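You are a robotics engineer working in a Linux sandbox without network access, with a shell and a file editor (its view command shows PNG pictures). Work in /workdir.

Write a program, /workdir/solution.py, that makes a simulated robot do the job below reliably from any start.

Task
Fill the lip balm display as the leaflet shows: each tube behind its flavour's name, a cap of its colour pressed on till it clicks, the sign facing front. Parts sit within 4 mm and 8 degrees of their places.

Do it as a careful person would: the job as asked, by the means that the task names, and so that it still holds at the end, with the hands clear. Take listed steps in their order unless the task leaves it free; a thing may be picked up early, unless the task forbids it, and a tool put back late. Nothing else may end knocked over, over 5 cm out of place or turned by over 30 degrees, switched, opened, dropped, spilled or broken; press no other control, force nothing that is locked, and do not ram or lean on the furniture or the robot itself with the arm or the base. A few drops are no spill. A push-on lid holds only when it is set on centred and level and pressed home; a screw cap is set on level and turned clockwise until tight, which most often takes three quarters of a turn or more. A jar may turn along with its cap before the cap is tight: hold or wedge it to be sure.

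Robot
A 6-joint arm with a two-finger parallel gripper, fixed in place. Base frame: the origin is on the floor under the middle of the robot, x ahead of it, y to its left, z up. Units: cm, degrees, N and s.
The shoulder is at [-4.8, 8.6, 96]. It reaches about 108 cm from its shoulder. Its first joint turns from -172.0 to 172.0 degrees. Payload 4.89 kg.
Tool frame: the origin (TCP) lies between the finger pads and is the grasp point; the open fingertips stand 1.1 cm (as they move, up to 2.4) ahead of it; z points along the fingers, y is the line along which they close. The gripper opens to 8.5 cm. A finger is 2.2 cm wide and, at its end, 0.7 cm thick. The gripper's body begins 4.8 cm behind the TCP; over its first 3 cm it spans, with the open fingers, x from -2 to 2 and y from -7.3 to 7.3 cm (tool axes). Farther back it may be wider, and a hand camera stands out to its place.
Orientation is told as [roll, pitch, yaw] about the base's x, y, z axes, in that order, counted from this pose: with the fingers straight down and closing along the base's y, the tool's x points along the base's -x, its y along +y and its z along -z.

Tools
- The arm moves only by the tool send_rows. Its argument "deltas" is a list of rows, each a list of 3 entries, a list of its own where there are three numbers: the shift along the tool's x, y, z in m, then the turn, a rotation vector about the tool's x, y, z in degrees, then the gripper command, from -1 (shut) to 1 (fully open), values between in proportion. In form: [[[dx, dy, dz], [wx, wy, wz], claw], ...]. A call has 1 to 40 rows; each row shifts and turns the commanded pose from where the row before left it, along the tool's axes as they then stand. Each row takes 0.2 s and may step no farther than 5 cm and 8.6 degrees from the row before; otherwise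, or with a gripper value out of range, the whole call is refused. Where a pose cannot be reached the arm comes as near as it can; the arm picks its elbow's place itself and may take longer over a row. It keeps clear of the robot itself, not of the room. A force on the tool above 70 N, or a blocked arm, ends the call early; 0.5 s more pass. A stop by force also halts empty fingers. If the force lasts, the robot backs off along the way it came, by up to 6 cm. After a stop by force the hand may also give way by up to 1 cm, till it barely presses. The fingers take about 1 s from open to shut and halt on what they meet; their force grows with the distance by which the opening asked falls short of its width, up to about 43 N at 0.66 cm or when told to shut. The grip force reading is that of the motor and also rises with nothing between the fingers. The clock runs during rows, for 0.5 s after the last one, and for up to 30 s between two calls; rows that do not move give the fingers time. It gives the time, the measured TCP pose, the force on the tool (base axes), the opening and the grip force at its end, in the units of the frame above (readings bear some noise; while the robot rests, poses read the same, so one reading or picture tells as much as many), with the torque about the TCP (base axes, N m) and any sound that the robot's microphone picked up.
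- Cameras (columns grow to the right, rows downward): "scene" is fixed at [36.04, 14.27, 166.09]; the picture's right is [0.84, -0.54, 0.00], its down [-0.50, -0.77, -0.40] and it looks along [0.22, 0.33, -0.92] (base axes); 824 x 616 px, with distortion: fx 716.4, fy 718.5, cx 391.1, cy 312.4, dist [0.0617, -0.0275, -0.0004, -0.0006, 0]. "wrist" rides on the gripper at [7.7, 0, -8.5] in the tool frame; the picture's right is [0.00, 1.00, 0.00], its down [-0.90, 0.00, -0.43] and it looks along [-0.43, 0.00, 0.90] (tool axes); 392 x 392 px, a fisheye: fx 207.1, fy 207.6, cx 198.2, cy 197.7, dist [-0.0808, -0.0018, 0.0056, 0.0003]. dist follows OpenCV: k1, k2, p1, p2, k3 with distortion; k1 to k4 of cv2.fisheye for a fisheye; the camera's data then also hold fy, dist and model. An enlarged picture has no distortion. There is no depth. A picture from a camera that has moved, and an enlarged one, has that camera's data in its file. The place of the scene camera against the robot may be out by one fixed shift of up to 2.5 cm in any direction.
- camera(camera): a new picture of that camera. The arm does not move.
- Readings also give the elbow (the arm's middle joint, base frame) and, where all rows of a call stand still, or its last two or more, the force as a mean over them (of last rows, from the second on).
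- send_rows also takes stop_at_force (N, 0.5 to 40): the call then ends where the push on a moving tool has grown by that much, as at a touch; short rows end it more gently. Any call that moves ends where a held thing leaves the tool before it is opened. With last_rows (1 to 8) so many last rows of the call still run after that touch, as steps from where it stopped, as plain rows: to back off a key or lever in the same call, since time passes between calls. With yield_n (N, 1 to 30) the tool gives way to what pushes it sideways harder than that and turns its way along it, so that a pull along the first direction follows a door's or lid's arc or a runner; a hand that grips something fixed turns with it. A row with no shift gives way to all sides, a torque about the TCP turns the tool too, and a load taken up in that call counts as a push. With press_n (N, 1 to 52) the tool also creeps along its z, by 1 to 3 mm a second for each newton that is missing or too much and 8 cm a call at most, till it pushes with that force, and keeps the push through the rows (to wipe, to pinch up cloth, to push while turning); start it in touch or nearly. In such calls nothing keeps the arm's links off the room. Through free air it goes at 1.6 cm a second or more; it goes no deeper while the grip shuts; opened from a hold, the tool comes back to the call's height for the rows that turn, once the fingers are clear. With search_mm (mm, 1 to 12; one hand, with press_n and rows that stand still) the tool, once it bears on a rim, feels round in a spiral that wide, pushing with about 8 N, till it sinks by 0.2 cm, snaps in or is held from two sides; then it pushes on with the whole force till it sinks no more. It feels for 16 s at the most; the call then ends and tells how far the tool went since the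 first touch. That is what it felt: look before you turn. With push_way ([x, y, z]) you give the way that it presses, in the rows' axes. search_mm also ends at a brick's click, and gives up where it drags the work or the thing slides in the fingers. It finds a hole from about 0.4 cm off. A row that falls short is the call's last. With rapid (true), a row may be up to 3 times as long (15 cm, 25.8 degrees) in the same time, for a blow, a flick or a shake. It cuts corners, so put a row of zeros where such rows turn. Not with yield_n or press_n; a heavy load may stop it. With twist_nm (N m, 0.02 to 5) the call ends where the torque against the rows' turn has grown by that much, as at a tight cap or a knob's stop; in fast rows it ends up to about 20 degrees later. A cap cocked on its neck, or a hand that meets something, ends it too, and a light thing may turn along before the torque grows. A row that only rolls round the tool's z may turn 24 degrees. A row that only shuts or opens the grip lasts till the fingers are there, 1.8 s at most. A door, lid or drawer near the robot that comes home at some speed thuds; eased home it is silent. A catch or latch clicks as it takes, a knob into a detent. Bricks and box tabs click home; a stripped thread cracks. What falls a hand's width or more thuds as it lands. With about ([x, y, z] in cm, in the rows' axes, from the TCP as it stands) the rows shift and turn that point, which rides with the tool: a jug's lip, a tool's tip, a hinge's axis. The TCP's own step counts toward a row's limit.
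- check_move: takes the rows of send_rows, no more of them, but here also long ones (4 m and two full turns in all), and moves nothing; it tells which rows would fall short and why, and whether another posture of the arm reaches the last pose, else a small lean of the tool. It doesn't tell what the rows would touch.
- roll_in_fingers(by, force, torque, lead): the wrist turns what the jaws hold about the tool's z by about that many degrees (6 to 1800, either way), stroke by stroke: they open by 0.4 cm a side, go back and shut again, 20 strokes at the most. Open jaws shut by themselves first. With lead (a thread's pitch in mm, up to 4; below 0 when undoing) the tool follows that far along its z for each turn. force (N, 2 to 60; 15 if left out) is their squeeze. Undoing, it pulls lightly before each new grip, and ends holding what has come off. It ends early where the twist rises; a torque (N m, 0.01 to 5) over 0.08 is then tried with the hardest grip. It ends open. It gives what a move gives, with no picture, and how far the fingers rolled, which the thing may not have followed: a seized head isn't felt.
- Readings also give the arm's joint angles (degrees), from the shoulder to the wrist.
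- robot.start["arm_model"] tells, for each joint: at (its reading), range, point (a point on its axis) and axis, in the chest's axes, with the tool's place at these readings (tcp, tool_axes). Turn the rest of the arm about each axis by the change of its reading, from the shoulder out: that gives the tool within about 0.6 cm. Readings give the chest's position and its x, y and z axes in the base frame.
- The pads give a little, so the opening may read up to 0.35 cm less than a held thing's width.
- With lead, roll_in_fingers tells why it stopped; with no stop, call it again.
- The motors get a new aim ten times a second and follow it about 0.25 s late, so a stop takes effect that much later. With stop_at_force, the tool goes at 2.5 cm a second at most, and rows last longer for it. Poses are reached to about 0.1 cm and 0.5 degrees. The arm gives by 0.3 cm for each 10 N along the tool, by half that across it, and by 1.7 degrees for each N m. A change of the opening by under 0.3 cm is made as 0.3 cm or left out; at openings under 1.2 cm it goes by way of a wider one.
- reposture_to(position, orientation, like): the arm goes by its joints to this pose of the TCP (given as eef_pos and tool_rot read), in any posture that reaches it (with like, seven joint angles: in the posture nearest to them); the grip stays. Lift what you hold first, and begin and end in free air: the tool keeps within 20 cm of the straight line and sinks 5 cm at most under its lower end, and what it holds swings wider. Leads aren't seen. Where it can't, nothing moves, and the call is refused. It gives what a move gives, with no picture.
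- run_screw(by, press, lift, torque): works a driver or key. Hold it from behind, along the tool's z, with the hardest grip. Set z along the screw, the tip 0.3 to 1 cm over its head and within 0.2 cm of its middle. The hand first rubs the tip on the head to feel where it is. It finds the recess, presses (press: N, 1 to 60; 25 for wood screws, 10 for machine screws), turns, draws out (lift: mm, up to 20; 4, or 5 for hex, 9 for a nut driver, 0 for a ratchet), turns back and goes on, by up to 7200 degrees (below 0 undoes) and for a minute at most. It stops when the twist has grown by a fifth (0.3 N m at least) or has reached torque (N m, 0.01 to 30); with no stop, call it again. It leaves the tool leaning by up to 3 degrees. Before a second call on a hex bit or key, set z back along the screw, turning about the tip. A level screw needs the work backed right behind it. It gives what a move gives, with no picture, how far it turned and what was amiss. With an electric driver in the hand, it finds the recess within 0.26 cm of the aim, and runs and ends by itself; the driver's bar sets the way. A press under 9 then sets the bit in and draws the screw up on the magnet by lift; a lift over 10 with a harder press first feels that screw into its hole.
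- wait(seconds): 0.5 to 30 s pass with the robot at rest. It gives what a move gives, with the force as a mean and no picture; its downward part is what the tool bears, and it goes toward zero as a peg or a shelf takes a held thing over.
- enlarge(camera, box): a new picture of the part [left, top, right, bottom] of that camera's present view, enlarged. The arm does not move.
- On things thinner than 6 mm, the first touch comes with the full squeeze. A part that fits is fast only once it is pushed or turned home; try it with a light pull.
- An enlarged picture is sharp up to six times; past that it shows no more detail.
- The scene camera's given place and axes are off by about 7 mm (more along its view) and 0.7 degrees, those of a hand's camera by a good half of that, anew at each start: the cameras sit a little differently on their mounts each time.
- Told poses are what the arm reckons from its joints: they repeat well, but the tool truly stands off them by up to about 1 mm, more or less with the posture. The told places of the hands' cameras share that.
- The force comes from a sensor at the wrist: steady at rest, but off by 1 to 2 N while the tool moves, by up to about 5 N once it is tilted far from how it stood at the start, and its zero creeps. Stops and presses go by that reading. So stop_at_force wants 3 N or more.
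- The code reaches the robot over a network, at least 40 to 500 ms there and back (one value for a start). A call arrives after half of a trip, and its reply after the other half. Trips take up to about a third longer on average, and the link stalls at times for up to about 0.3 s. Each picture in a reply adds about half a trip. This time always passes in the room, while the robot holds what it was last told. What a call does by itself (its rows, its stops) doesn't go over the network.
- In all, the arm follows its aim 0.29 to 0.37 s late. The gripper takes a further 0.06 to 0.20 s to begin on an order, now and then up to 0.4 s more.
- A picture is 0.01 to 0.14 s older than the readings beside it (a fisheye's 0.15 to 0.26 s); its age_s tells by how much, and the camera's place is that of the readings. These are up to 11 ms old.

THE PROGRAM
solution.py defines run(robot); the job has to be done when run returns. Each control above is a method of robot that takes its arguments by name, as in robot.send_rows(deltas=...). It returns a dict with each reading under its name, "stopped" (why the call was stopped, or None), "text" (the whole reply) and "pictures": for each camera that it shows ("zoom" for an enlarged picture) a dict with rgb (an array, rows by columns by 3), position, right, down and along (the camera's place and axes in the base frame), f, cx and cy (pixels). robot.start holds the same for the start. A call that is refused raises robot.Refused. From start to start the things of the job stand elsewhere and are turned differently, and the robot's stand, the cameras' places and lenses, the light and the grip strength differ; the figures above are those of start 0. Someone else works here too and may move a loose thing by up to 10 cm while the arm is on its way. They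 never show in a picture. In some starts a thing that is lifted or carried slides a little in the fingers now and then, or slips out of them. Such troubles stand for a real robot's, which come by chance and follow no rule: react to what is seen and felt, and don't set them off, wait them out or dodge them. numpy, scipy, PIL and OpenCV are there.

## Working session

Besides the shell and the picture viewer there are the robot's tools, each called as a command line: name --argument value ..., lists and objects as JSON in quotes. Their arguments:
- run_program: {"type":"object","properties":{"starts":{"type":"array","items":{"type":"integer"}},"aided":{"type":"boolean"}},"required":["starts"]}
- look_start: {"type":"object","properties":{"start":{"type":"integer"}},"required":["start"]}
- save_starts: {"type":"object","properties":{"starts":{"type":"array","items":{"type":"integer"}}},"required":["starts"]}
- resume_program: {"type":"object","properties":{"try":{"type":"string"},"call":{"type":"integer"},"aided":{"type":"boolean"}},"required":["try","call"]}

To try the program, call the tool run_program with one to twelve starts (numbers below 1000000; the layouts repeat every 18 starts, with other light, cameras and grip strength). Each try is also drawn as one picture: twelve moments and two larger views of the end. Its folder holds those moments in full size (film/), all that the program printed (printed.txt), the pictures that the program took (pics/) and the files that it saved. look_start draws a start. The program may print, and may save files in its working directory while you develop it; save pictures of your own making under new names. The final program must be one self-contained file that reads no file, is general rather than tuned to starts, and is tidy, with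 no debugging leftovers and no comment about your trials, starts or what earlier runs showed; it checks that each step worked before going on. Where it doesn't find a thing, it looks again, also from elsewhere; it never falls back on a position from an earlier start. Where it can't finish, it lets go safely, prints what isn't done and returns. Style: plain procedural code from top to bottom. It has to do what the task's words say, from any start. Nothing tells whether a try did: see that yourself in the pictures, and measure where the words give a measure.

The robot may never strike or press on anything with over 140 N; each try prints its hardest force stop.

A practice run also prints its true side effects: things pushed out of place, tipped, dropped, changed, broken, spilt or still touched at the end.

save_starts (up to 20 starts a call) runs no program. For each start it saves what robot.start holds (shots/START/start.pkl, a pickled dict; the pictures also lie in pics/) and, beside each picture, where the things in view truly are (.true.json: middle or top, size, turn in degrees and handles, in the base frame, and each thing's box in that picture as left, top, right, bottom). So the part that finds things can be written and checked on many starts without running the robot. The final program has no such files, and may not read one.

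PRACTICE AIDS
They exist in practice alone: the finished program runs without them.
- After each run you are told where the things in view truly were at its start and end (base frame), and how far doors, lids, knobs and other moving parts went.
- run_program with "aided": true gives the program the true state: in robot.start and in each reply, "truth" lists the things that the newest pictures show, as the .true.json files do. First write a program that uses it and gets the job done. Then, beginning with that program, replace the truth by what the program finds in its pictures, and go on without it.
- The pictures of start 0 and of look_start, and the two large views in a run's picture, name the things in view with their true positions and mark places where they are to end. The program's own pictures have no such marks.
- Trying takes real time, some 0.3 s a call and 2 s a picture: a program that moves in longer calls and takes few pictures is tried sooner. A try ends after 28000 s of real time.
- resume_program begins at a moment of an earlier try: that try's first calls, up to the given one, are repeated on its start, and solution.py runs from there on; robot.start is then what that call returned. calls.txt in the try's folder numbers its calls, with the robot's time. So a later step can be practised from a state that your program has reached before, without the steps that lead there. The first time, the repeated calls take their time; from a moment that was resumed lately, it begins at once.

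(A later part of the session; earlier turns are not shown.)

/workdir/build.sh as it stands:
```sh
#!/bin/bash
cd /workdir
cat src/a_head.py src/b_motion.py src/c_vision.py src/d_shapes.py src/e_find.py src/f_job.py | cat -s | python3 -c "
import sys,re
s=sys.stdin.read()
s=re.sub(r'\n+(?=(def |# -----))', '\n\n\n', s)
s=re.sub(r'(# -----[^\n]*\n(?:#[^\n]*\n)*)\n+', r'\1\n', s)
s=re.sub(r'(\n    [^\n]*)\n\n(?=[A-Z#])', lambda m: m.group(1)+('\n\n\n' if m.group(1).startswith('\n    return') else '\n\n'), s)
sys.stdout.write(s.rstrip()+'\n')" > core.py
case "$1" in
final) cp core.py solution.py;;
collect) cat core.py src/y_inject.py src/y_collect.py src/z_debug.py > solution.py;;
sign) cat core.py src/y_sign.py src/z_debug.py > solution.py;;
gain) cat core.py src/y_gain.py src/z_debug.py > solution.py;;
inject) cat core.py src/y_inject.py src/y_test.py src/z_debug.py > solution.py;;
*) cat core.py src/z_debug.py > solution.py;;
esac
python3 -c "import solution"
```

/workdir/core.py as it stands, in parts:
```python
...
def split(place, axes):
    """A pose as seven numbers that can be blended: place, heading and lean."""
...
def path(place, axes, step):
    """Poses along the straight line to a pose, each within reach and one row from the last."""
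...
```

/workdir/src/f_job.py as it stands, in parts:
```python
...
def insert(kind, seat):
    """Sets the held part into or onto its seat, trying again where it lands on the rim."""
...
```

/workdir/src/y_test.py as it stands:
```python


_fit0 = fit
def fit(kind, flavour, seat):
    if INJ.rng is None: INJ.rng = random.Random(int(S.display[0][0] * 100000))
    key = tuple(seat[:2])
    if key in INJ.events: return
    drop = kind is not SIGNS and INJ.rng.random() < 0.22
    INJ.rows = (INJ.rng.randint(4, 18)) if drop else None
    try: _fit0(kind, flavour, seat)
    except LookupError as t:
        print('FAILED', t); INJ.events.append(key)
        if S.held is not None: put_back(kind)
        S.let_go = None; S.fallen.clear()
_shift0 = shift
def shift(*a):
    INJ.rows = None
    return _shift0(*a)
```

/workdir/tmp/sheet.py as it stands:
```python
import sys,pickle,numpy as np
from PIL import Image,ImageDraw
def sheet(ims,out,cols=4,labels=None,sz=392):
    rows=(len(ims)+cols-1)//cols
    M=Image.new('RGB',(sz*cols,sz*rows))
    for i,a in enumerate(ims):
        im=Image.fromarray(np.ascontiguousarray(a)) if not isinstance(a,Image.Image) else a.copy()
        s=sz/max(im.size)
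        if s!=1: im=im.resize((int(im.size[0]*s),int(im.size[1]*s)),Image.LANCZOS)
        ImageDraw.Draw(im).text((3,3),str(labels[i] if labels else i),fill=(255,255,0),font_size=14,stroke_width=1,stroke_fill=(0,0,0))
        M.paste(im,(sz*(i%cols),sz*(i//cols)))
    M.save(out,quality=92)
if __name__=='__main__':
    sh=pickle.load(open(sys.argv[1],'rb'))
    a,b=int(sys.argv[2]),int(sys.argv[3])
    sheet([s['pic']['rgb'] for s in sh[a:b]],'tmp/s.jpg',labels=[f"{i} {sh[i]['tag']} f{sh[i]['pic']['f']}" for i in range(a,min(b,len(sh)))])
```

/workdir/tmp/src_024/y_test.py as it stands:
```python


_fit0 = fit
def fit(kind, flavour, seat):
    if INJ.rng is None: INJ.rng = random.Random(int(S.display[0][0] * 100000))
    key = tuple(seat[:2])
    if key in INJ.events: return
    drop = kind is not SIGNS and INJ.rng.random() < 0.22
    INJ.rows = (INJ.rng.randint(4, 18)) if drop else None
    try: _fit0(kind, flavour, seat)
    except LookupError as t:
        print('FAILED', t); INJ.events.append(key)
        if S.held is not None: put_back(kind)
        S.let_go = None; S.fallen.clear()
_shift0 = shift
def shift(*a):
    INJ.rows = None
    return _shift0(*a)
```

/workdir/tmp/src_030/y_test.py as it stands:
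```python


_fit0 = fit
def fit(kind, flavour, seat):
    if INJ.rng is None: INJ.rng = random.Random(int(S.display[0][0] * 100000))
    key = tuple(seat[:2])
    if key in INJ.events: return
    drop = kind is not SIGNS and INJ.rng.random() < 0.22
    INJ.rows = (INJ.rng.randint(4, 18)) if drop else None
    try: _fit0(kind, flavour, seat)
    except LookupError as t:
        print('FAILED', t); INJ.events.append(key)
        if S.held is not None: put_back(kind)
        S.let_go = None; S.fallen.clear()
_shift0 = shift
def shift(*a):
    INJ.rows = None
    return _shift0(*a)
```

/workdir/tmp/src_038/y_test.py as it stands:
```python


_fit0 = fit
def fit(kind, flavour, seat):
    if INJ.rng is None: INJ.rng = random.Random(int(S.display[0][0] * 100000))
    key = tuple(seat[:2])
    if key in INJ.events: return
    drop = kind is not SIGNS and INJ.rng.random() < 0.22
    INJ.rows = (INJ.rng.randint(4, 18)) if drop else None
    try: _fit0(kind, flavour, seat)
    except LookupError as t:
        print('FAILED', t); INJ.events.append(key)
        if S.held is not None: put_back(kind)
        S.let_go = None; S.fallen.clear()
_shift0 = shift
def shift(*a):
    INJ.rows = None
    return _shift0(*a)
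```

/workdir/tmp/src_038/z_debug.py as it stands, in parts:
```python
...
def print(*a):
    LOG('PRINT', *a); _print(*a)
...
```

run_program --starts '[9003,9004]' --aided true

```text
start 9003: the program ran to its end; ended at 126 s after 45 calls; force stops 0; side effects: none; picture: runs/039_start9003/film.png
truly, at the start (base frame, cm): lip balm display middle [62.2, 34.7, 78.2], turned 174.0 degrees; mint lip balm middle [43.2, 48.2, 77.6], turned -89.0 degrees; mint lip balm middle [38.7, 43.5, 77.6], turned -39.0 degrees; mint lip balm middle [47.7, 52.9, 77.6], turned 11.0 degrees; rose lip balm middle [38.5, 52.7, 77.6], turned -89.0 degrees; rose lip balm middle [43.3, 43.6, 77.6], turned -39.0 degrees; rose lip balm middle [47.8, 48.3, 77.6], turned 11.0 degrees; honey lip balm middle [38.6, 48.1, 77.6], turned -89.0 degrees; honey lip balm middle [43.1, 52.8, 77.6], turned -39.0 degrees; honey lip balm middle [47.9, 43.7, 77.6], turned 11.0 degrees; display sign middle [64.8, 13.5, 78.0], turned -113.0 degrees; green cap middle [39.2, 12.2, 75.3], turned -103.0 degrees; green cap middle [45.0, 19.3, 75.3], turned -103.0 degrees; green cap middle [48.1, 14.4, 75.3], turned -103.0 degrees; pink cap middle [40.1, 16.2, 75.3], turned -103.0 degrees; pink cap middle [49.1, 18.4, 75.3], turned -103.0 degrees
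truly, at the end (base frame, cm): lip balm display middle [62.2, 34.7, 78.2], turned 174.0 degrees; mint lip balm middle [43.2, 48.2, 77.6], turned -89.0 degrees; mint lip balm middle [38.7, 43.5, 77.6], turned -39.0 degrees; mint lip balm middle [47.7, 52.9, 77.6], turned 11.0 degrees; rose lip balm middle [38.5, 52.7, 77.6], turned -89.0 degrees; rose lip balm middle [43.3, 43.6, 77.6], turned -39.0 degrees; rose lip balm middle [47.8, 48.3, 77.6], turned 11.0 degrees; honey lip balm middle [38.6, 48.1, 77.6], turned -89.0 degrees; honey lip balm middle [43.1, 52.8, 77.6], turned -39.0 degrees; honey lip balm middle [47.9, 43.7, 77.6], turned 11.0 degrees; display sign middle [64.8, 13.5, 78.0], turned -113.0 degrees; green cap middle [39.2, 12.2, 75.3], turned -103.0 degrees; green cap middle [45.0, 19.3, 75.3], turned -103.0 degrees; green cap middle [48.1, 14.4, 75.3], turned -103.0 degrees; pink cap middle [40.1, 16.2, 75.3], turned -103.0 degrees; pink cap middle [49.1, 18.4, 75.3], turned -103.0 degrees
Stopped: test. Not done: display sign at [0.  6.6]
real 55 cpu 8

start 9004: the program ran to its end; ended at 117 s after 55 calls; force stops 0; side effects: none; picture: runs/039_start9004/film.png
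truly, at the start (base frame, cm): lip balm display middle [76.1, 49.5, 78.2], turned -83.0 degrees; mint lip balm middle [67.3, 67.5, 77.6], turned -92.0 degrees; mint lip balm middle [62.6, 63.1, 77.6], turned -42.0 degrees; mint lip balm middle [72.1, 72.0, 77.6], turned 8.0 degrees; rose lip balm middle [62.9, 72.3, 77.6], turned -92.0 degrees; rose lip balm middle [67.2, 62.9, 77.6], turned -42.0 degrees; rose lip balm middle [71.9, 67.4, 77.6], turned 8.0 degrees; honey lip balm middle [62.7, 67.7, 77.6], turned -92.0 degrees; honey lip balm middle [67.5, 72.1, 77.6], turned -42.0 degrees; honey lip balm middle [71.8, 62.8, 77.6], turned 8.0 degrees; display sign middle [77.9, 30.4, 78.0], turned -106.0 degrees; green cap middle [54.6, 24.9, 75.3], turned -82.0 degrees; green cap middle [57.6, 33.7, 75.3], turned -82.0 degrees; green cap middle [62.2, 30.1, 75.3], turned -82.0 degrees; pink cap middle [54.0, 29.0, 75.3], turned -82.0 degrees; pink cap middle [61.7, 34.2, 75.3], turned -82.0 degrees
truly, at the end (base frame, cm): lip balm display middle [76.1, 49.5, 78.2], turned -83.0 degrees; mint lip balm middle [67.3, 67.5, 77.6], turned -92.0 degrees; mint lip balm middle [62.5, 63.1, 77.6], turned -41.0 degrees; mint lip balm middle [72.1, 72.0, 77.6], turned 8.0 degrees; rose lip balm middle [62.9, 72.3, 77.6], turned -92.0 degrees; rose lip balm middle [67.2, 62.9, 77.6], turned -42.0 degrees; rose lip balm middle [71.9, 67.4, 77.6], turned 8.0 degrees; honey lip balm middle [62.7, 67.7, 77.6], turned -92.0 degrees; honey lip balm middle [67.5, 72.1, 77.6], turned -42.0 degrees; honey lip balm middle [71.8, 62.8, 77.6], turned 8.0 degrees; display sign middle [77.9, 30.4, 78.0], turned -106.0 degrees; green cap middle [54.6, 24.9, 75.3], turned -82.0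 degrees; green cap middle [57.6, 33.7, 75.3], turned -82.0 degrees; green cap middle [62.2, 30.1, 75.3], turned -82.0 degrees; pink cap middle [54.0, 29.0, 75.3], turned -82.0 degrees; pink cap middle [61.7, 34.2, 75.3], turned -82.0 degrees
Stopped: test. Not done: mint tube at [-5.   2.9]
real 55 cpu 8
```

```bash
cd /workdir && ./build.sh final && awk 'length>118' solution.py; wc -l solution.py; python3 -m pyflakes solution.py 2>&1 | head -5; mkdir -p tmp/src_040 && cp src/*.py tmp/src_040/ && cp solution.py tmp/final_040.py; grep -n "LOG\|DB\.\|truth\|open(" solution.py | head
```

```text
1400 solution.py
python3.13: No module named pyflakes
```

run_program --starts '[31000,31001,31002,31003,31004,31005,31006,31007,31008,31009,31010,31011]'

```text
start 31000: the program ran to its end; ended at 1143 s after 616 calls; force stops 0; side effects: none; picture: runs/040_start31000/film.png
truly, at the start (base frame, cm): lip balm display middle [76.1, 49.5, 78.2], turned -83.0 degrees; mint lip balm middle [67.3, 67.5, 77.6], turned -92.0 degrees; mint lip balm middle [62.6, 63.1, 77.6], turned -42.0 degrees; mint lip balm middle [72.1, 72.0, 77.6], turned 8.0 degrees; rose lip balm middle [62.9, 72.3, 77.6], turned -92.0 degrees; rose lip balm middle [67.2, 62.9, 77.6], turned -42.0 degrees; rose lip balm middle [71.9, 67.4, 77.6], turned 8.0 degrees; honey lip balm middle [62.7, 67.7, 77.6], turned -92.0 degrees; honey lip balm middle [67.5, 72.1, 77.6], turned -42.0 degrees; honey lip balm middle [71.8, 62.8, 77.6], turned 8.0 degrees; display sign middle [77.9, 30.4, 78.0], turned -106.0 degrees; green cap middle [54.6, 24.9, 75.3], turned -82.0 degrees; green cap middle [57.6, 33.7, 75.3], turned -82.0 degrees; green cap middle [62.2, 30.1, 75.3],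 turned -82.0 degrees; pink cap middle [54.0, 29.0, 75.3], turned -82.0 degrees; pink cap middle [61.7, 34.2, 75.3], turned -82.0 degrees
truly, at the end (base frame, cm): lip balm display middle [76.1, 49.5, 78.2], turned -83.0 degrees; mint lip balm middle [74.0, 54.2, 79.7], turned -122.0 degrees; mint lip balm middle [78.4, 54.8, 80.9], turned -71.0 degrees; mint lip balm middle [69.7, 53.7, 78.5], turned -51.0 degrees; rose lip balm middle [74.6, 49.3, 79.7], turned -136.0 degrees; rose lip balm middle [79.0, 49.8, 80.9], turned -71.0 degrees; rose lip balm middle [70.2, 48.8, 78.5], turned -25.0 degrees; honey lip balm middle [79.6, 44.8, 80.9], turned -124.0 degrees; honey lip balm middle [70.8, 43.8, 78.5], turned -75.0 degrees; honey lip balm middle [75.2, 44.4, 79.7], turned -21.0 degrees; display sign middle [82.7, 50.1, 84.4], turned -83.0 degrees; green cap middle [78.4, 54.8, 83.6], turned -126.0 degrees; green cap middle [74.0, 54.2, 82.4], turned -96.0 degrees; green cap middle [69.7, 53.7, 81.2], turned -96.0 degrees; pink cap middle [79.0, 49.8, 83.6], turned -127.0 degrees; pink cap middle [70.2, 48.8, 81.2], turned -89.0 degrees

start 31001: the program ran to its end; ended at 1134 s after 604 calls; force stops 0; side effects: none; picture: runs/040_start31001/film.png
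truly, at the start (base frame, cm): lip balm display middle [65.8, 41.1, 78.2], turned -105.0 degrees; mint lip balm middle [66.9, 61.4, 77.6], turned -84.0 degrees; mint lip balm middle [62.9, 56.3, 77.6], turned -34.0 degrees; mint lip balm middle [71.0, 66.5, 77.6], turned 16.0 degrees; rose lip balm middle [61.9, 65.5, 77.6], turned -84.0 degrees; rose lip balm middle [67.4, 56.8, 77.6], turned -34.0 degrees; rose lip balm middle [71.5, 61.9, 77.6], turned 16.0 degrees; honey lip balm middle [62.4, 60.9, 77.6], turned -84.0 degrees; honey lip balm middle [66.4, 66.0, 77.6], turned -34.0 degrees; honey lip balm middle [72.0, 57.3, 77.6], turned 16.0 degrees; display sign middle [73.2, 16.4, 78.0], turned -105.0 degrees; green cap middle [49.4, 14.8, 75.3], turned -95.0 degrees; green cap middle [54.2, 22.7, 75.3], turned -95.0 degrees; green cap middle [58.0, 18.3, 75.3], turned -95.0 degrees; pink cap middle [49.7, 19.0, 75.3], turned -95.0 degrees; pink cap middle [58.3, 22.4, 75.3], turned -95.0 degrees
truly, at the end (base frame, cm): lip balm display middle [65.8, 41.1, 78.2], turned -105.0 degrees; mint lip balm middle [65.7, 46.3, 79.7], turned -116.0 degrees; mint lip balm middle [69.9, 45.2, 80.9], turned -94.0 degrees; mint lip balm middle [61.4, 47.5, 78.5], turned -16.0 degrees; rose lip balm middle [64.4, 41.5, 79.7], turned -145.0 degrees; rose lip balm middle [68.6, 40.4, 80.9], turned -94.0 degrees; rose lip balm middle [60.1, 42.7, 78.5], turned -29.0 degrees; honey lip balm middle [67.3, 35.5, 80.9], turned -113.0 degrees; honey lip balm middle [58.8, 37.8, 78.5], turned -97.0 degrees; honey lip balm middle [63.1, 36.7, 79.7], turned -14.0 degrees; display sign middle [72.2, 39.3, 84.4], turned -105.0 degrees; green cap middle [69.9, 45.2, 83.6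], turned -156.0 degrees; green cap middle [65.7, 46.3, 82.4], turned -22.0 degrees; green cap middle [61.4, 47.5, 81.2], turned -113.0 degrees; pink cap middle [64.4, 41.5, 82.4], turned -62.0 degrees; pink cap middle [60.1, 42.7, 81.2], turned -80.0 degrees
Trying again: the fingers missed a cap.

start 31002: the program ran to its end; ended at 1222 s after 607 calls; force stops 0; side effects: none; picture: runs/040_start31002/film.png
truly, at the start (base frame, cm): lip balm display middle [64.3, 40.9, 78.2], turned -110.0 degrees; mint lip balm middle [59.3, 60.3, 77.6], turned -93.0 degrees; mint lip balm middle [54.5, 56.0, 77.6], turned -43.0 degrees; mint lip balm middle [64.1, 64.7, 77.6], turned 7.0 degrees; rose lip balm middle [55.0, 65.2, 77.6], turned -93.0 degrees; rose lip balm middle [59.1, 55.8, 77.6], turned -43.0 degrees; rose lip balm middle [63.9, 60.1, 77.6], turned 7.0 degrees; honey lip balm middle [54.7, 60.6, 77.6], turned -93.0 degrees; honey lip balm middle [59.6, 64.9, 77.6], turned -43.0 degrees; honey lip balm middle [63.7, 55.5, 77.6], turned 7.0 degrees; display sign middle [66.1, 19.1, 78.0], turned -86.0 degrees; green cap middle [45.7, 16.6, 75.3], turned -102.0 degrees; green cap middle [51.4, 23.8, 75.3], turned -102.0 degrees; green cap middle [54.6, 18.9, 75.3], turned -102.0 degrees; pink cap middle [46.5, 20.6, 75.3], turned -102.0 degrees; pink cap middle [55.5, 23.0, 75.3], turned -102.0 degrees
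truly, at the end (base frame, cm): lip balm display middle [64.3, 40.9, 78.2], turned -110.0 degrees; mint lip balm middle [64.6, 46.1, 79.7], turned -149.0 degrees; mint lip balm middle [68.7, 44.7, 80.9], turned -104.0 degrees; mint lip balm middle [60.5, 47.6, 78.5], turned -53.0 degrees; rose lip balm middle [62.9, 41.4, 79.7], turned -156.0 degrees; rose lip balm middle [67.1, 39.9, 80.9], turned -103.0 degrees; rose lip balm middle [58.8, 43.0, 78.5], turned -56.0 degrees; honey lip balm middle [65.4, 35.3, 80.9], turned -154.0 degrees; honey lip balm middle [57.0, 38.3, 78.5], turned -103.0 degrees; honey lip balm middle [61.2, 36.7, 79.7], turned -54.0 degrees; display sign middle [70.5, 38.8, 84.4], turned -110.0 degrees; green cap middle [68.7, 44.7, 83.6], turned -172.0 degrees; green cap middle [64.6, 46.1, 82.4], turned 2.0 degrees; green cap middle [60.5, 47.6, 81.2], turned -86.0 degrees; pink cap middle [67.1, 39.9, 83.6], turned -81.0 degrees; pink cap middle [62.9, 41.4, 82.4], turned -125.0 degrees
Trying again: the rose cap is no longer where it was.

start 31003: the program ran to its end; ended at 1105 s after 595 calls; force stops 0; side effects: none; picture: runs/040_start31003/film.png
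truly, at the start (base frame, cm): lip balm display middle [66.2, 39.9, 78.2], turned -77.0 degrees; mint lip balm middle [54.4, 60.0, 77.6], turned -69.0 degrees; mint lip balm middle [51.8, 54.1, 77.6], turned -19.0 degrees; mint lip balm middle [57.1, 65.9, 77.6], turned 31.0 degrees; rose lip balm middle [48.5, 62.7, 77.6], turned -69.0 degrees; rose lip balm middle [56.1, 55.7, 77.6], turned -19.0 degrees; rose lip balm middle [58.8, 61.6, 77.6], turned 31.0 degrees; honey lip balm middle [50.1, 58.4, 77.6], turned -69.0 degrees; honey lip balm middle [52.8, 64.3, 77.6], turned -19.0 degrees; honey lip balm middle [60.4, 57.3, 77.6], turned 31.0 degrees; display sign middle [70.0, 17.1, 78.0], turned -115.0 degrees; green cap middle [49.0, 16.2, 75.3], turned -97.0 degrees; green cap middle [54.1, 23.9, 75.3], turned -97.0 degrees; green cap middle [57.7, 19.3, 75.3], turned -97.0 degrees; pink cap middle [49.5, 20.3, 75.3], turned -97.0 degrees; pink cap middle [58.2, 23.4, 75.3], turned -97.0 degrees
truly, at the end (base frame, cm): lip balm display middle [66.2, 39.9, 78.2], turned -77.0 degrees; mint lip balm middle [63.7, 44.5, 79.7], turned -87.0 degrees; mint lip balm middle [68.0, 45.5, 80.9], turned -35.0 degrees; mint lip balm middle [59.4, 43.5, 78.5], turned -18.0 degrees; rose lip balm middle [64.8, 39.5, 79.7], turned -103.0 degrees; rose lip balm middle [69.1, 40.5, 80.9], turned -36.0 degrees; rose lip balm middle [60.5, 38.6, 78.5], turned -1.0 degrees; honey lip balm middle [70.2, 35.7, 80.9], turned -86.0 degrees; honey lip balm middle [61.6, 33.8, 78.5], turned -51.0 degrees; honey lip balm middle [65.8, 34.7, 79.7], turned 15.0 degrees; display sign middle [72.7, 41.4, 84.4], turned -77.0 degrees; green cap middle [68.0, 45.5, 83.6], turned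 -136.0 degrees; green cap middle [63.7, 44.5, 82.4], turned -29.0 degrees; green cap middle [59.4, 43.5, 81.2], turned -125.0 degrees; pink cap middle [69.1, 40.5, 83.6], turned -47.0 degrees; pink cap middle [60.5, 38.6, 81.2], turned -85.0 degrees

start 31004: the program ran to its end; ended at 1116 s after 607 calls; force stops 0; side effects: none; picture: runs/040_start31004/film.png
truly, at the start (base frame, cm): lip balm display middle [72.0, 39.3, 78.2], turned -102.0 degrees; mint lip balm middle [64.7, 59.3, 77.6], turned -78.0 degrees; mint lip balm middle [61.2, 53.8, 77.6], turned -28.0 degrees; mint lip balm middle [68.2, 64.8, 77.6], turned 22.0 degrees; rose lip balm middle [59.2, 62.8, 77.6], turned -78.0 degrees; rose lip balm middle [65.7, 54.8, 77.6], turned -28.0 degrees; rose lip balm middle [69.2, 60.3, 77.6], turned 22.0 degrees; honey lip balm middle [60.2, 58.3, 77.6], turned -78.0 degrees; honey lip balm middle [63.7, 63.8, 77.6], turned -28.0 degrees; honey lip balm middle [70.2, 55.8, 77.6], turned 22.0 degrees; display sign middle [84.9, 16.9, 78.0], turned -118.0 degrees; green cap middle [64.5, 14.5, 75.3], turned -80.0 degrees; green cap middle [67.1, 23.4, 75.3], turned -80.0 degrees; green cap middle [71.9, 20.0, 75.3], turned -80.0 degrees; pink cap middle [63.7, 18.6, 75.3], turned -80.0 degrees; pink cap middle [71.1, 24.1, 75.3], turned -80.0 degrees
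truly, at the end (base frame, cm): lip balm display middle [72.0, 39.3, 78.2], turned -102.0 degrees; mint lip balm middle [71.6, 44.5, 79.7], turned -110.0 degrees; mint lip balm middle [75.9, 43.6, 80.9], turned -58.0 degrees; mint lip balm middle [67.3, 45.4, 78.5], turned -7.0 degrees; rose lip balm middle [70.6, 39.6, 79.7], turned -122.0 degrees; rose lip balm middle [74.9, 38.6, 80.9], turned -57.0 degrees; rose lip balm middle [66.2, 40.6, 78.5], turned -22.0 degrees; honey lip balm middle [73.8, 33.8, 80.9], turned -108.0 degrees; honey lip balm middle [65.1, 35.7, 78.5], turned -74.0 degrees; honey lip balm middle [69.5, 34.7, 79.7], turned -7.0 degrees; display sign middle [78.4, 37.8, 84.4], turned -102.0 degrees; green cap middle [75.9, 43.6, 83.6], turned -155.0 degrees; green cap middle [71.6, 44.5, 82.4], turned -109.0 degrees; green cap middle [67.3, 45.4, 81.2], turned -4.0 degrees; pink cap middle [74.9, 38.6, 83.6], turned -65.0 degrees; pink cap middle [66.2, 40.6, 81.2], turned -64.0 degrees

start 31005: the program ran to its end; ended at 1053 s after 590 calls; force stops 0; side effects: none; picture: runs/040_start31005/film.png
truly, at the start (base frame, cm): lip balm display middle [65.8, 46.5, 78.2], turned -80.0 degrees; mint lip balm middle [49.0, 65.6, 77.6], turned -91.0 degrees; mint lip balm middle [44.2, 61.1, 77.6], turned -41.0 degrees; mint lip balm middle [53.7, 70.1, 77.6], turned 9.0 degrees; rose lip balm middle [44.5, 70.3, 77.6], turned -91.0 degrees; rose lip balm middle [48.8, 61.0, 77.6], turned -41.0 degrees; rose lip balm middle [53.6, 65.5, 77.6], turned 9.0 degrees; honey lip balm middle [44.4, 65.7, 77.6], turned -91.0 degrees; honey lip balm middle [49.1, 70.2, 77.6], turned -41.0 degrees; honey lip balm middle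 [53.4, 60.9, 77.6], turned 9.0 degrees; display sign middle [70.7, 21.2, 78.0], turned -87.0 degrees; green cap middle [44.5, 22.8, 75.3], turned -104.0 degrees; green cap middle [50.5, 29.8, 75.3], turned -104.0 degrees; green cap middle [53.5, 24.8, 75.3], turned -104.0 degrees; pink cap middle [45.5, 26.8, 75.3], turned -104.0 degrees; pink cap middle [54.6, 28.8, 75.3], turned -104.0 degrees
truly, at the end (base frame, cm): lip balm display middle [65.8, 46.5, 78.2], turned -80.0 degrees; mint lip balm middle [63.5, 51.1, 79.7], turned -121.0 degrees; mint lip balm middle [67.8, 51.9, 80.9], turned -69.0 degrees; mint lip balm middle [59.2, 50.5, 78.5], turned -26.0 degrees; rose lip balm middle [64.3, 46.2, 79.7], turned -124.0 degrees; rose lip balm middle [68.7, 47.0, 80.9], turned -69.0 degrees; honey lip balm middle [69.6, 42.0, 80.9], turned -120.0 degrees; honey lip balm middle [60.9, 40.6, 78.5], turned -82.0 degrees; honey lip balm middle [65.3, 41.3, 79.7], turned -20.0 degrees; display sign middle [72.4, 47.6, 84.4], turned -80.0 degrees; green cap middle [67.8, 51.9, 83.6], turned -109.0 degrees; green cap middle [63.5, 51.1, 82.4], turned -99.0 degrees; green cap middle [59.2, 50.5, 81.2], turned -116.0 degrees; pink cap middle [68.7, 47.0, 83.6], turned -109.0 degrees; pink cap middle [60.0, 45.4, 81.2], turned -82.0 degrees; pink cap middle [64.3, 46.2, 82.4], turned -129.0 degrees

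start 31006: the program ran to its end; ended at 1139 s after 600 calls; force stops 0; side effects: none; picture: runs/040_start31006/film.png
truly, at the start (base frame, cm): lip balm display middle [64.8, 48.5, 78.2], turned -81.0 degrees; mint lip balm middle [49.4, 68.8, 77.6], turned -91.0 degrees; mint lip balm middle [44.7, 64.3, 77.6], turned -41.0 degrees; mint lip balm middle [54.0, 73.4, 77.6], turned 9.0 degrees; rose lip balm middle [44.8, 73.5, 77.6], turned -91.0 degrees; rose lip balm middle [49.3, 64.2, 77.6], turned -41.0 degrees; rose lip balm middle [54.0, 68.8, 77.6], turned 9.0 degrees; honey lip balm middle [44.8, 68.9, 77.6], turned -91.0 degrees; honey lip balm middle [49.4, 73.4, 77.6], turned -41.0 degrees; honey lip balm middle [53.9, 64.2, 77.6], turned 9.0 degrees; display sign middle [70.2, 26.8, 78.0], turned -107.0 degrees; green cap middle [48.0, 23.3, 75.3], turned -94.0 degrees; green cap middle [52.8, 31.3, 75.3], turned -94.0 degrees; green cap middle [56.6, 26.8, 75.3], turned -94.0 degrees; pink cap middle [48.3, 27.4, 75.3], turned -94.0 degrees; pink cap middle [56.9, 30.9, 75.3], turned -94.0 degrees
truly, at the end (base frame, cm): lip balm display middle [64.8, 48.5, 78.2], turned -81.0 degrees; mint lip balm middle [62.6, 53.2, 79.7], turned -119.0 degrees; mint lip balm middle [66.8, 53.9, 80.9], turned -69.0 degrees; mint lip balm middle [58.2, 52.5, 78.5], turned -19.0 degrees; rose lip balm middle [63.4, 48.2, 79.7], turned -120.0 degrees; rose lip balm middle [67.7, 49.0, 80.9], turned -69.0 degrees; rose lip balm middle [59.0, 47.6, 78.5], turned -19.0 degrees; honey lip balm middle [68.5, 44.1, 80.9], turned -120.0 degrees; honey lip balm middle [59.8, 42.7, 78.5], turned -88.0 degrees; honey lip balm middle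 [64.2, 43.4, 79.7], turned -5.0 degrees; display sign middle [71.4, 49.6, 84.4], turned -81.0 degrees; green cap middle [66.8, 53.9, 83.6], turned -114.0 degrees; green cap middle [62.6, 53.2, 82.4], turned -92.0 degrees; green cap middle [58.2, 52.5, 81.2], turned -92.0 degrees; pink cap middle [67.7, 49.0, 83.6], turned -123.0 degrees; pink cap middle [59.0, 47.6, 81.2], turned -88.0 degrees

start 31007: the program ran to its end; ended at 1192 s after 603 calls; force stops 0; side effects: none; picture: runs/040_start31007/film.png
truly, at the start (base frame, cm): lip balm display middle [65.1, 45.7, 78.2], turned -92.0 degrees; mint lip balm middle [55.9, 64.9, 77.6], turned -81.0 degrees; mint lip balm middle [52.0, 59.6, 77.6], turned -31.0 degrees; mint lip balm middle [59.8, 70.1, 77.6], turned 19.0 degrees; rose lip balm middle [50.7, 68.7, 77.6], turned -81.0 degrees; rose lip balm middle [56.6, 60.3, 77.6], turned -31.0 degrees; rose lip balm middle [60.5, 65.6, 77.6], turned 19.0 degrees; honey lip balm middle [51.4, 64.2, 77.6], turned -81.0 degrees; honey lip balm middle [55.2, 69.4, 77.6], turned -31.0 degrees; honey lip balm middle [61.1, 61.0, 77.6], turned 19.0 degrees; display sign middle [67.0, 26.0, 78.0], turned -73.0 degrees; green cap middle [46.6, 23.7, 75.3], turned -106.0 degrees; green cap middle [52.9, 30.5, 75.3], turned -106.0 degrees; green cap middle [55.7, 25.3, 75.3], turned -106.0 degrees; pink cap middle [47.8, 27.6, 75.3], turned -106.0 degrees; pink cap middle [56.9, 29.3, 75.3], turned -106.0 degrees
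truly, at the end (base frame, cm): lip balm display middle [65.1, 45.7, 78.2], turned -92.0 degrees; mint lip balm middle [63.7, 50.7, 79.7], turned -176.0 degrees; mint lip balm middle [68.1, 50.6, 80.9], turned -92.0 degrees; mint lip balm middle [59.3, 50.9, 78.5], turned -23.0 degrees; rose lip balm middle [63.5, 45.7, 79.7], turned -125.0 degrees; rose lip balm middle [68.0, 45.6, 80.9], turned -91.0 degrees; rose lip balm middle [59.2, 45.9, 78.5], turned -23.0 degrees; honey lip balm middle [67.8, 40.6, 80.9], turned -141.0 degrees; honey lip balm middle [58.9, 40.9, 78.5], turned -77.0 degrees; honey lip balm middle [63.4, 40.7, 79.7], turned -41.0 degrees; display sign middle [71.7, 45.5, 84.4], turned -92.0 degrees; green cap middle [63.7, 50.7, 82.4], turned -126.0 degrees; green cap middle [59.3, 50.9, 81.2], turned -85.0 degrees; green cap middle [68.1, 50.6, 83.6], turned -136.0 degrees; pink cap middle [68.0, 45.6, 83.6], turned -46.0 degrees; pink cap middle [59.2, 45.9, 81.2], turned -85.0 degrees
Trying again: the mint cap is no longer where it was.

start 31008: the program ran to its end; ended at 1318 s after 635 calls; force stops 0; side effects: none; picture: runs/040_start31008/film.png
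truly, at the start (base frame, cm): lip balm display middle [62.0, 44.2, 78.2], turned -88.0 degrees; mint lip balm middle [56.9, 61.5, 77.6], turned -91.0 degrees; mint lip balm middle [52.2, 57.0, 77.6], turned -41.0 degrees; mint lip balm middle [61.7, 66.0, 77.6], turned 9.0 degrees; rose lip balm middle [52.5, 66.2, 77.6], turned -91.0 degrees; rose lip balm middle [56.8, 56.9, 77.6], turned -41.0 degrees; rose lip balm middle [61.5, 61.4, 77.6], turned 9.0 degrees; honey lip balm middle [52.3, 61.6, 77.6], turned -91.0 degrees; honey lip balm middle [57.1, 66.1, 77.6], turned -41.0 degrees; honey lip balm middle [61.4, 56.8, 77.6], turned 9.0 degrees; display sign middle [67.4, 25.7, 78.0], turned -93.0 degrees; green cap middle [42.3, 22.4, 75.3], turned -92.0 degrees; green cap middle [46.7, 30.6, 75.3], turned -92.0 degrees; green cap middle [50.7, 26.3, 75.3], turned -92.0 degrees; pink cap middle [42.5, 26.6, 75.3], turned -92.0 degrees; pink cap middle [50.9, 30.5, 75.3], turned -92.0 degrees
truly, at the end (base frame, cm): lip balm display middle [62.0, 44.2, 78.2], turned -88.0 degrees; mint lip balm middle [60.4, 49.2, 79.7], turned -137.0 degrees; mint lip balm middle [64.8, 49.3, 80.9], turned -87.0 degrees; mint lip balm middle [56.0, 49.1, 78.5], turned -38.0 degrees; rose lip balm middle [60.5, 44.2, 79.7], turned -138.0 degrees; rose lip balm middle [65.0, 44.3, 80.9], turned -87.0 degrees; rose lip balm middle [56.1, 44.0, 78.5], turned -22.0 degrees; honey lip balm middle [65.1, 39.3, 80.9], turned -135.0 degrees; honey lip balm middle [56.3, 39.0, 78.5], turned -76.0 degrees; honey lip balm middle [60.7, 39.2, 79.7], turned -52.0 degrees; display sign middle [68.6, 44.5, 84.4], turned -88.0 degrees; green cap middle [64.8, 49.3, 83.6], turned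 -139.0 degrees; green cap middle [60.4, 49.2, 82.4], turned -109.0 degrees; green cap middle [56.0, 49.1, 81.2], turned -108.0 degrees; pink cap middle [65.0, 44.3, 83.6], turned -139.0 degrees; pink cap middle [56.1, 44.0, 81.2], turned -78.0 degrees
Trying again: stopped in row 6: the held thing left the tool; the commanded pose is now the measured one.

start 31009: the program ran to its end; ended at 1373 s after 721 calls; force stops 0; side effects: none; picture: runs/040_start31009/film.png
truly, at the start (base frame, cm): lip balm display middle [73.2, 43.1, 78.2], turned -87.0 degrees; mint lip balm middle [54.1, 61.4, 77.6], turned -94.0 degrees; mint lip balm middle [49.2, 57.2, 77.6], turned -44.0 degrees; mint lip balm middle [59.0, 65.7, 77.6], turned 6.0 degrees; rose lip balm middle [49.9, 66.3, 77.6], turned -94.0 degrees; rose lip balm middle [53.8, 56.8, 77.6], turned -44.0 degrees; rose lip balm middle [58.7, 61.1, 77.6], turned 6.0 degrees; honey lip balm middle [49.5, 61.7, 77.6], turned -94.0 degrees; honey lip balm middle [54.4, 66.0, 77.6], turned -44.0 degrees; honey lip balm middle [58.4, 56.5, 77.6], turned 6.0 degrees; display sign middle [72.2, 23.3, 78.0], turned -64.0 degrees; green cap middle [50.6, 16.6, 75.3], turned -88.0 degrees; green cap middle [54.5, 25.0, 75.3], turned -88.0 degrees; green cap middle [58.8, 21.1, 75.3], turned -88.0 degrees; pink cap middle [50.5, 20.8, 75.3], turned -88.0 degrees; pink cap middle [58.6, 25.2, 75.3], turned -88.0 degrees
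truly, at the end (base frame, cm): lip balm display middle [73.2, 43.1, 78.2], turned -87.0 degrees; mint lip balm middle [71.5, 48.0, 79.7], turned -140.0 degrees; mint lip balm middle [75.8, 48.2, 80.9], turned -88.0 degrees; mint lip balm middle [67.1, 47.7, 78.5], turned -41.0 degrees; rose lip balm middle [71.7, 43.0, 79.7], turned -142.0 degrees; rose lip balm middle [76.1, 43.3, 80.9], turned -73.0 degrees; rose lip balm middle [67.3, 42.7, 78.5], turned -26.0 degrees; honey lip balm middle [76.4, 38.3, 80.9], turned -4.0 degrees; honey lip balm middle [67.6, 37.8, 78.5], turned -90.0 degrees; honey lip balm middle [72.0, 38.0, 79.7], turned -40.0 degrees; display sign middle [79.8, 43.5, 84.4], turned -87.0 degrees; green cap middle [75.8, 48.2, 83.6], turned -132.0 degrees; green cap middle [71.5, 48.0, 82.4], turned -104.0 degrees; green cap middle [67.1, 47.7, 81.2], turned -104.0 degrees; pink cap middle [76.1, 43.3, 83.6], turned -134.0 degrees; pink cap middle [67.3, 42.7, 81.2], turned -92.0 degrees
Trying again: stopped in row 8: the held thing left the tool; the commanded pose is now the measured one.
Trying again: stopped in row 4: the force on the tool changed by as much as was asked; the commanded pose now lies on the row's line, as far along as the tool got.

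start 31010: the program ran to its end; ended at 1078 s after 602 calls; force stops 0; side effects: none; picture: runs/040_start31010/film.png
truly, at the start (base frame, cm): lip balm display middle [76.9, 34.7, 78.2], turned 78.0 degrees; mint lip balm middle [59.9, 54.9, 77.6], turned -111.0 degrees; mint lip balm middle [53.9, 52.2, 77.6], turned -61.0 degrees; mint lip balm middle [65.8, 57.6, 77.6], turned -11.0 degrees; rose lip balm middle [57.2, 60.8, 77.6], turned -111.0 degrees; rose lip balm middle [58.3, 50.6, 77.6], turned -61.0 degrees; rose lip balm middle [64.2, 53.3, 77.6], turned -11.0 degrees; honey lip balm middle [55.6, 56.5, 77.6], turned -111.0 degrees; honey lip balm middle [61.5, 59.2, 77.6], turned -61.0 degrees; honey lip balm middle [62.6, 49.0, 77.6], turned -11.0 degrees; display sign middle [80.1, 15.4, 78.0], turned -109.0 degrees; green cap middle [55.2, 9.9, 75.3], turned -85.0 degrees; green cap middle [58.6, 18.5, 75.3], turned -85.0 degrees; green cap middle [63.1, 14.7, 75.3], turned -85.0 degrees; pink cap middle [54.8, 14.0, 75.3], turned -85.0 degrees; pink cap middle [62.7, 18.8, 75.3], turned -85.0 degrees
truly, at the end (base frame, cm): lip balm display middle [76.9, 34.7, 78.2], turned 78.0 degrees; mint lip balm middle [77.4, 29.6, 79.7], turned -140.0 degrees; mint lip balm middle [73.1, 30.4, 80.9], turned 91.0 degrees; mint lip balm middle [81.7, 28.6, 78.5], turned -40.0 degrees; rose lip balm middle [82.7, 33.6, 78.5], turned -140.0 degrees; rose lip balm middle [74.1, 35.3, 80.9], turned 90.0 degrees; rose lip balm middle [78.4, 34.4, 79.7], turned -55.0 degrees; honey lip balm middle [79.4, 39.3, 79.7], turned -155.0 degrees; honey lip balm middle [83.7, 38.4, 78.5], turned -105.0 degrees; honey lip balm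 middle [75.1, 40.2, 80.9], turned 125.0 degrees; display sign middle [70.4, 36.0, 84.4], turned 79.0 degrees; green cap middle [73.1, 30.4, 83.6], turned -55.0 degrees; green cap middle [77.4, 29.6, 82.4], turned -114.0 degrees; green cap middle [81.7, 28.6, 81.2], turned -25.0 degrees; pink cap middle [74.1, 35.3, 83.6], turned -55.0 degrees; pink cap middle [82.7, 33.6, 81.2], turned -69.0 degrees

start 31011: the program ran to its end; ended at 1173 s after 605 calls; force stops 0; side effects: none; picture: runs/040_start31011/film.png
truly, at the start (base frame, cm): lip balm display middle [67.1, 40.9, 78.2], turned -67.0 degrees; mint lip balm middle [64.4, 61.4, 77.6], turned -86.0 degrees; mint lip balm middle [60.1, 56.5, 77.6], turned -36.0 degrees; mint lip balm middle [68.7, 66.2, 77.6], turned 14.0 degrees; rose lip balm middle [59.5, 65.7, 77.6], turned -86.0 degrees; rose lip balm middle [64.7, 56.8, 77.6], turned -36.0 degrees; rose lip balm middle [69.0, 61.6, 77.6], turned 14.0 degrees; honey lip balm middle [59.8, 61.1, 77.6], turned -86.0 degrees; honey lip balm middle [64.1, 65.9, 77.6], turned -36.0 degrees; honey lip balm middle [69.3, 57.1, 77.6], turned 14.0 degrees; display sign middle [79.4, 17.0, 78.0], turned -102.0 degrees; green cap middle [59.7, 13.1, 75.3], turned -78.0 degrees; green cap middle [62.1, 22.0, 75.3], turned -78.0 degrees; green cap middle [66.9, 18.8, 75.3], turned -78.0 degrees; pink cap middle [58.8, 17.1, 75.3], turned -78.0 degrees; pink cap middle [66.1, 22.9, 75.3], turned -78.0 degrees
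truly, at the end (base frame, cm): lip balm display middle [67.1, 40.9, 78.2], turned -67.0 degrees; mint lip balm middle [63.7, 45.0, 79.7], turned -112.0 degrees; mint lip balm middle [67.8, 46.7, 80.9], turned -65.0 degrees; mint lip balm middle [59.7, 43.2, 78.5], turned 32.0 degrees; rose lip balm middle [65.7, 40.4, 79.7], turned -99.0 degrees; rose lip balm middle [69.7, 42.1, 80.9], turned -65.0 degrees; honey lip balm middle [71.7, 37.5, 80.9], turned -115.0 degrees; honey lip balm middle [63.6, 33.9, 78.5], turned -48.0 degrees; honey lip balm middle [67.7, 35.7, 79.7], turned -15.0 degrees; display sign middle [73.1, 43.6, 84.4], turned -67.0 degrees; green cap middle [67.8, 46.7, 83.6], turned -16.0 degrees; green cap middle [63.7, 45.0, 82.4], turned -14.0 degrees; green cap middle [59.7, 43.2, 81.2], turned -12.0 degrees; pink cap middle [69.7, 42.1, 83.6], turned -15.0 degrees; pink cap middle [61.6, 38.6, 81.2], turned -54.0 degrees; pink cap middle [65.7, 40.4, 82.4], turned -15.0 degrees
```

```bash
cd /workdir; ls; ls runs | tail -15; ls runs/040_start31008; cmp solution.py tmp/final_040.py && echo same; cat tmp/pp.py
```

```text
build.sh
core.py
pics
runs
shots
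solution.py
src
start0
tmp
038_start9006
039_start9003
039_start9004
040_start31000
040_start31001
040_start31002
040_start31003
040_start31004
040_start31005
040_start31006
040_start31007
040_start31008
040_start31009
040_start31010
040_start31011
calls.txt
film
film.png
pics
printed.txt
solution.py
same
import sys,glob,cv2,numpy as np
sys.path.insert(0,'/workdir/tmp')
from sheet import sheet
ims=[];labs=[]
for a in sys.argv[1:]:
    if ':' in a: d=sorted(glob.glob('runs/'+a.replace(':','*_start')))[-1]; name=a; continue
    f=glob.glob(f'{d}/pics/{int(a):03d}_*.png')[0]
    ims.append(cv2.imread(f)[...,::-1].copy()); labs.append(name+' '+f.split('/')[-1])
n=len(ims)
sheet(ims,'tmp/s.jpg',cols=min(n,3) if n<=6 else 4,labels=labs,sz=440 if n<=6 else 360)
```

```bash
cd /workdir; ls runs/040_start31008/film; ls runs/040_start31008/pics | tail -8; python3 -c "
from PIL import Image
print(Image.open('runs/040_start31008/film.png').size)
import glob
for f in sorted(glob.glob('runs/040_start31008/film/*'))[-3:]: 
    try: print(f, Image.open(f).size)
    except Exception as e: print(f,e)
"; cat runs/040_start31008/printed.txt | head -20
```

```text
00_0s.png
01_40s.png
02_95s.png
03_137s.png
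04_200s.png
05_320s.png
06_443s.png
07_682s.png
08_801s.png
09_936s.png
10_1155s.png
11_1318s.png
673_zoom.json
673_zoom.png
683_zoom.json
683_zoom.png
686_zoom.json
686_zoom.png
694_zoom.json
694_zoom.png
(1280, 1000)
runs/040_start31008/film/09_936s.png (640, 400)
runs/040_start31008/film/10_1155s.png (640, 400)
runs/040_start31008/film/11_1318s.png (640, 400)
Trying again: stopped in row 6: the held thing left the tool; the commanded pose is now the measured one.
```

View /workdir/runs/040_start31008/film.png

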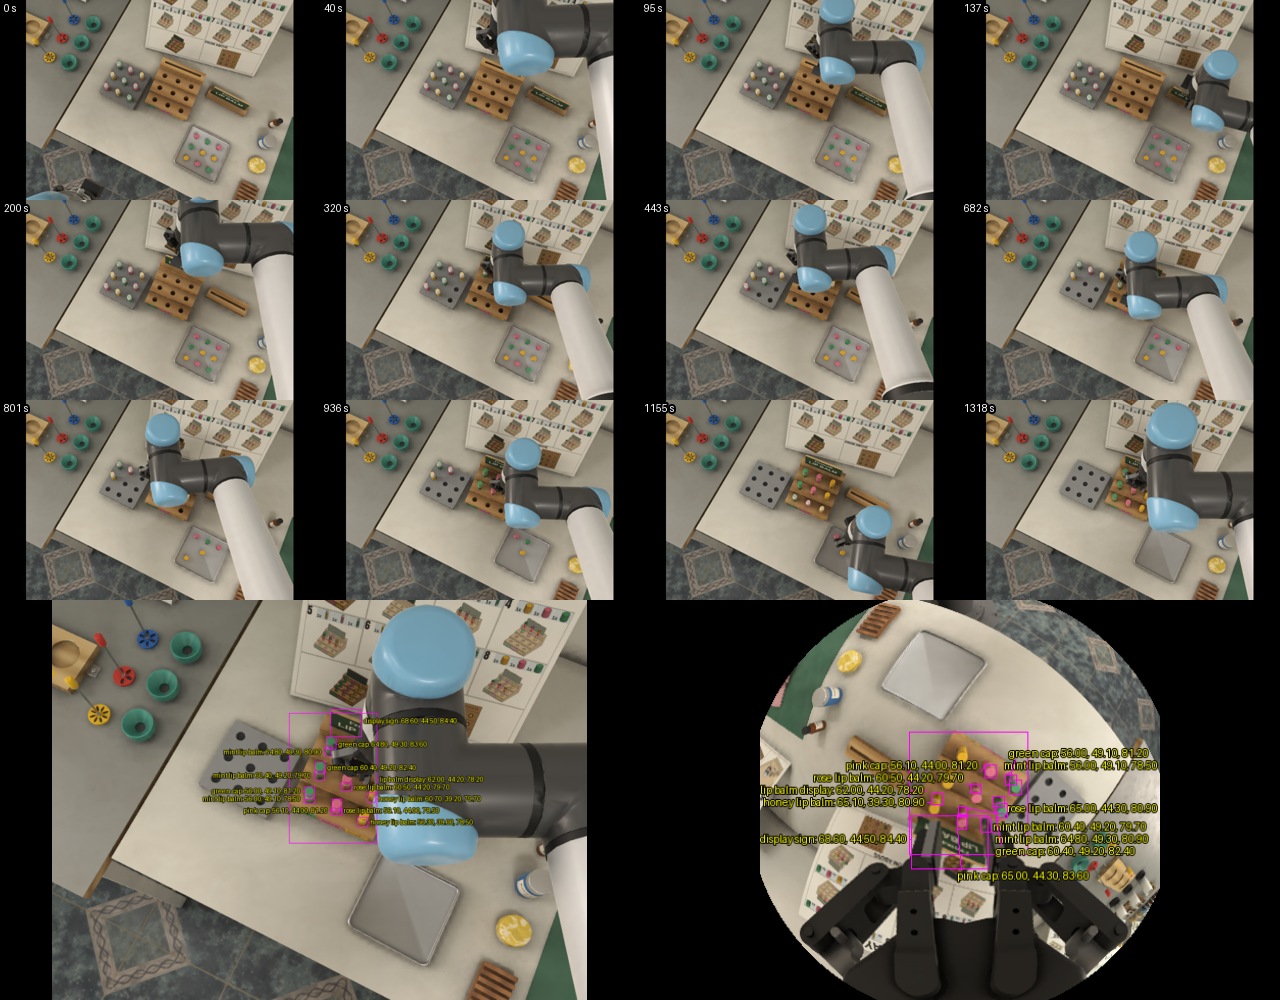

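```bash
cd /workdir; tail -25 runs/040_start31008/calls.txt | cut -c1-200; python3 - <<'E'
import glob,cv2,sys
sys.path.insert(0,'tmp')
from sheet import sheet
d='runs/040_start31008'
fs=sorted(glob.glob(d+'/pics/*.png'))[-8:]
sheet([cv2.imread(f)[...,::-1].copy() for f in fs],'tmp/s.jpg',cols=4,labels=[f.split('/')[-1] for f in fs],sz=360)
E
```

```text
611 1264.6 s send_rows
612 1270.0 s send_rows
613 1271.6 s send_rows
614 1272.0 s enlarge
615 1274.1 s send_rows
616 1275.9 s send_rows
617 1278.8 s send_rows
618 1280.2 s send_rows
619 1282.4 s send_rows
620 1284.6 s send_rows
621 1286.8 s send_rows
622 1289.1 s send_rows
623 1289.4 s enlarge
624 1292.4 s send_rows
625 1294.0 s send_rows
626 1294.3 s enlarge
627 1298.5 s send_rows
628 1300.2 s send_rows
629 1302.0 s send_rows
630 1307.1 s send_rows
631 1311.2 s send_rows
632 1313.4 s send_rows
633 1315.1 s send_rows
634 1315.4 s enlarge
635 1318.3 s send_rows
```

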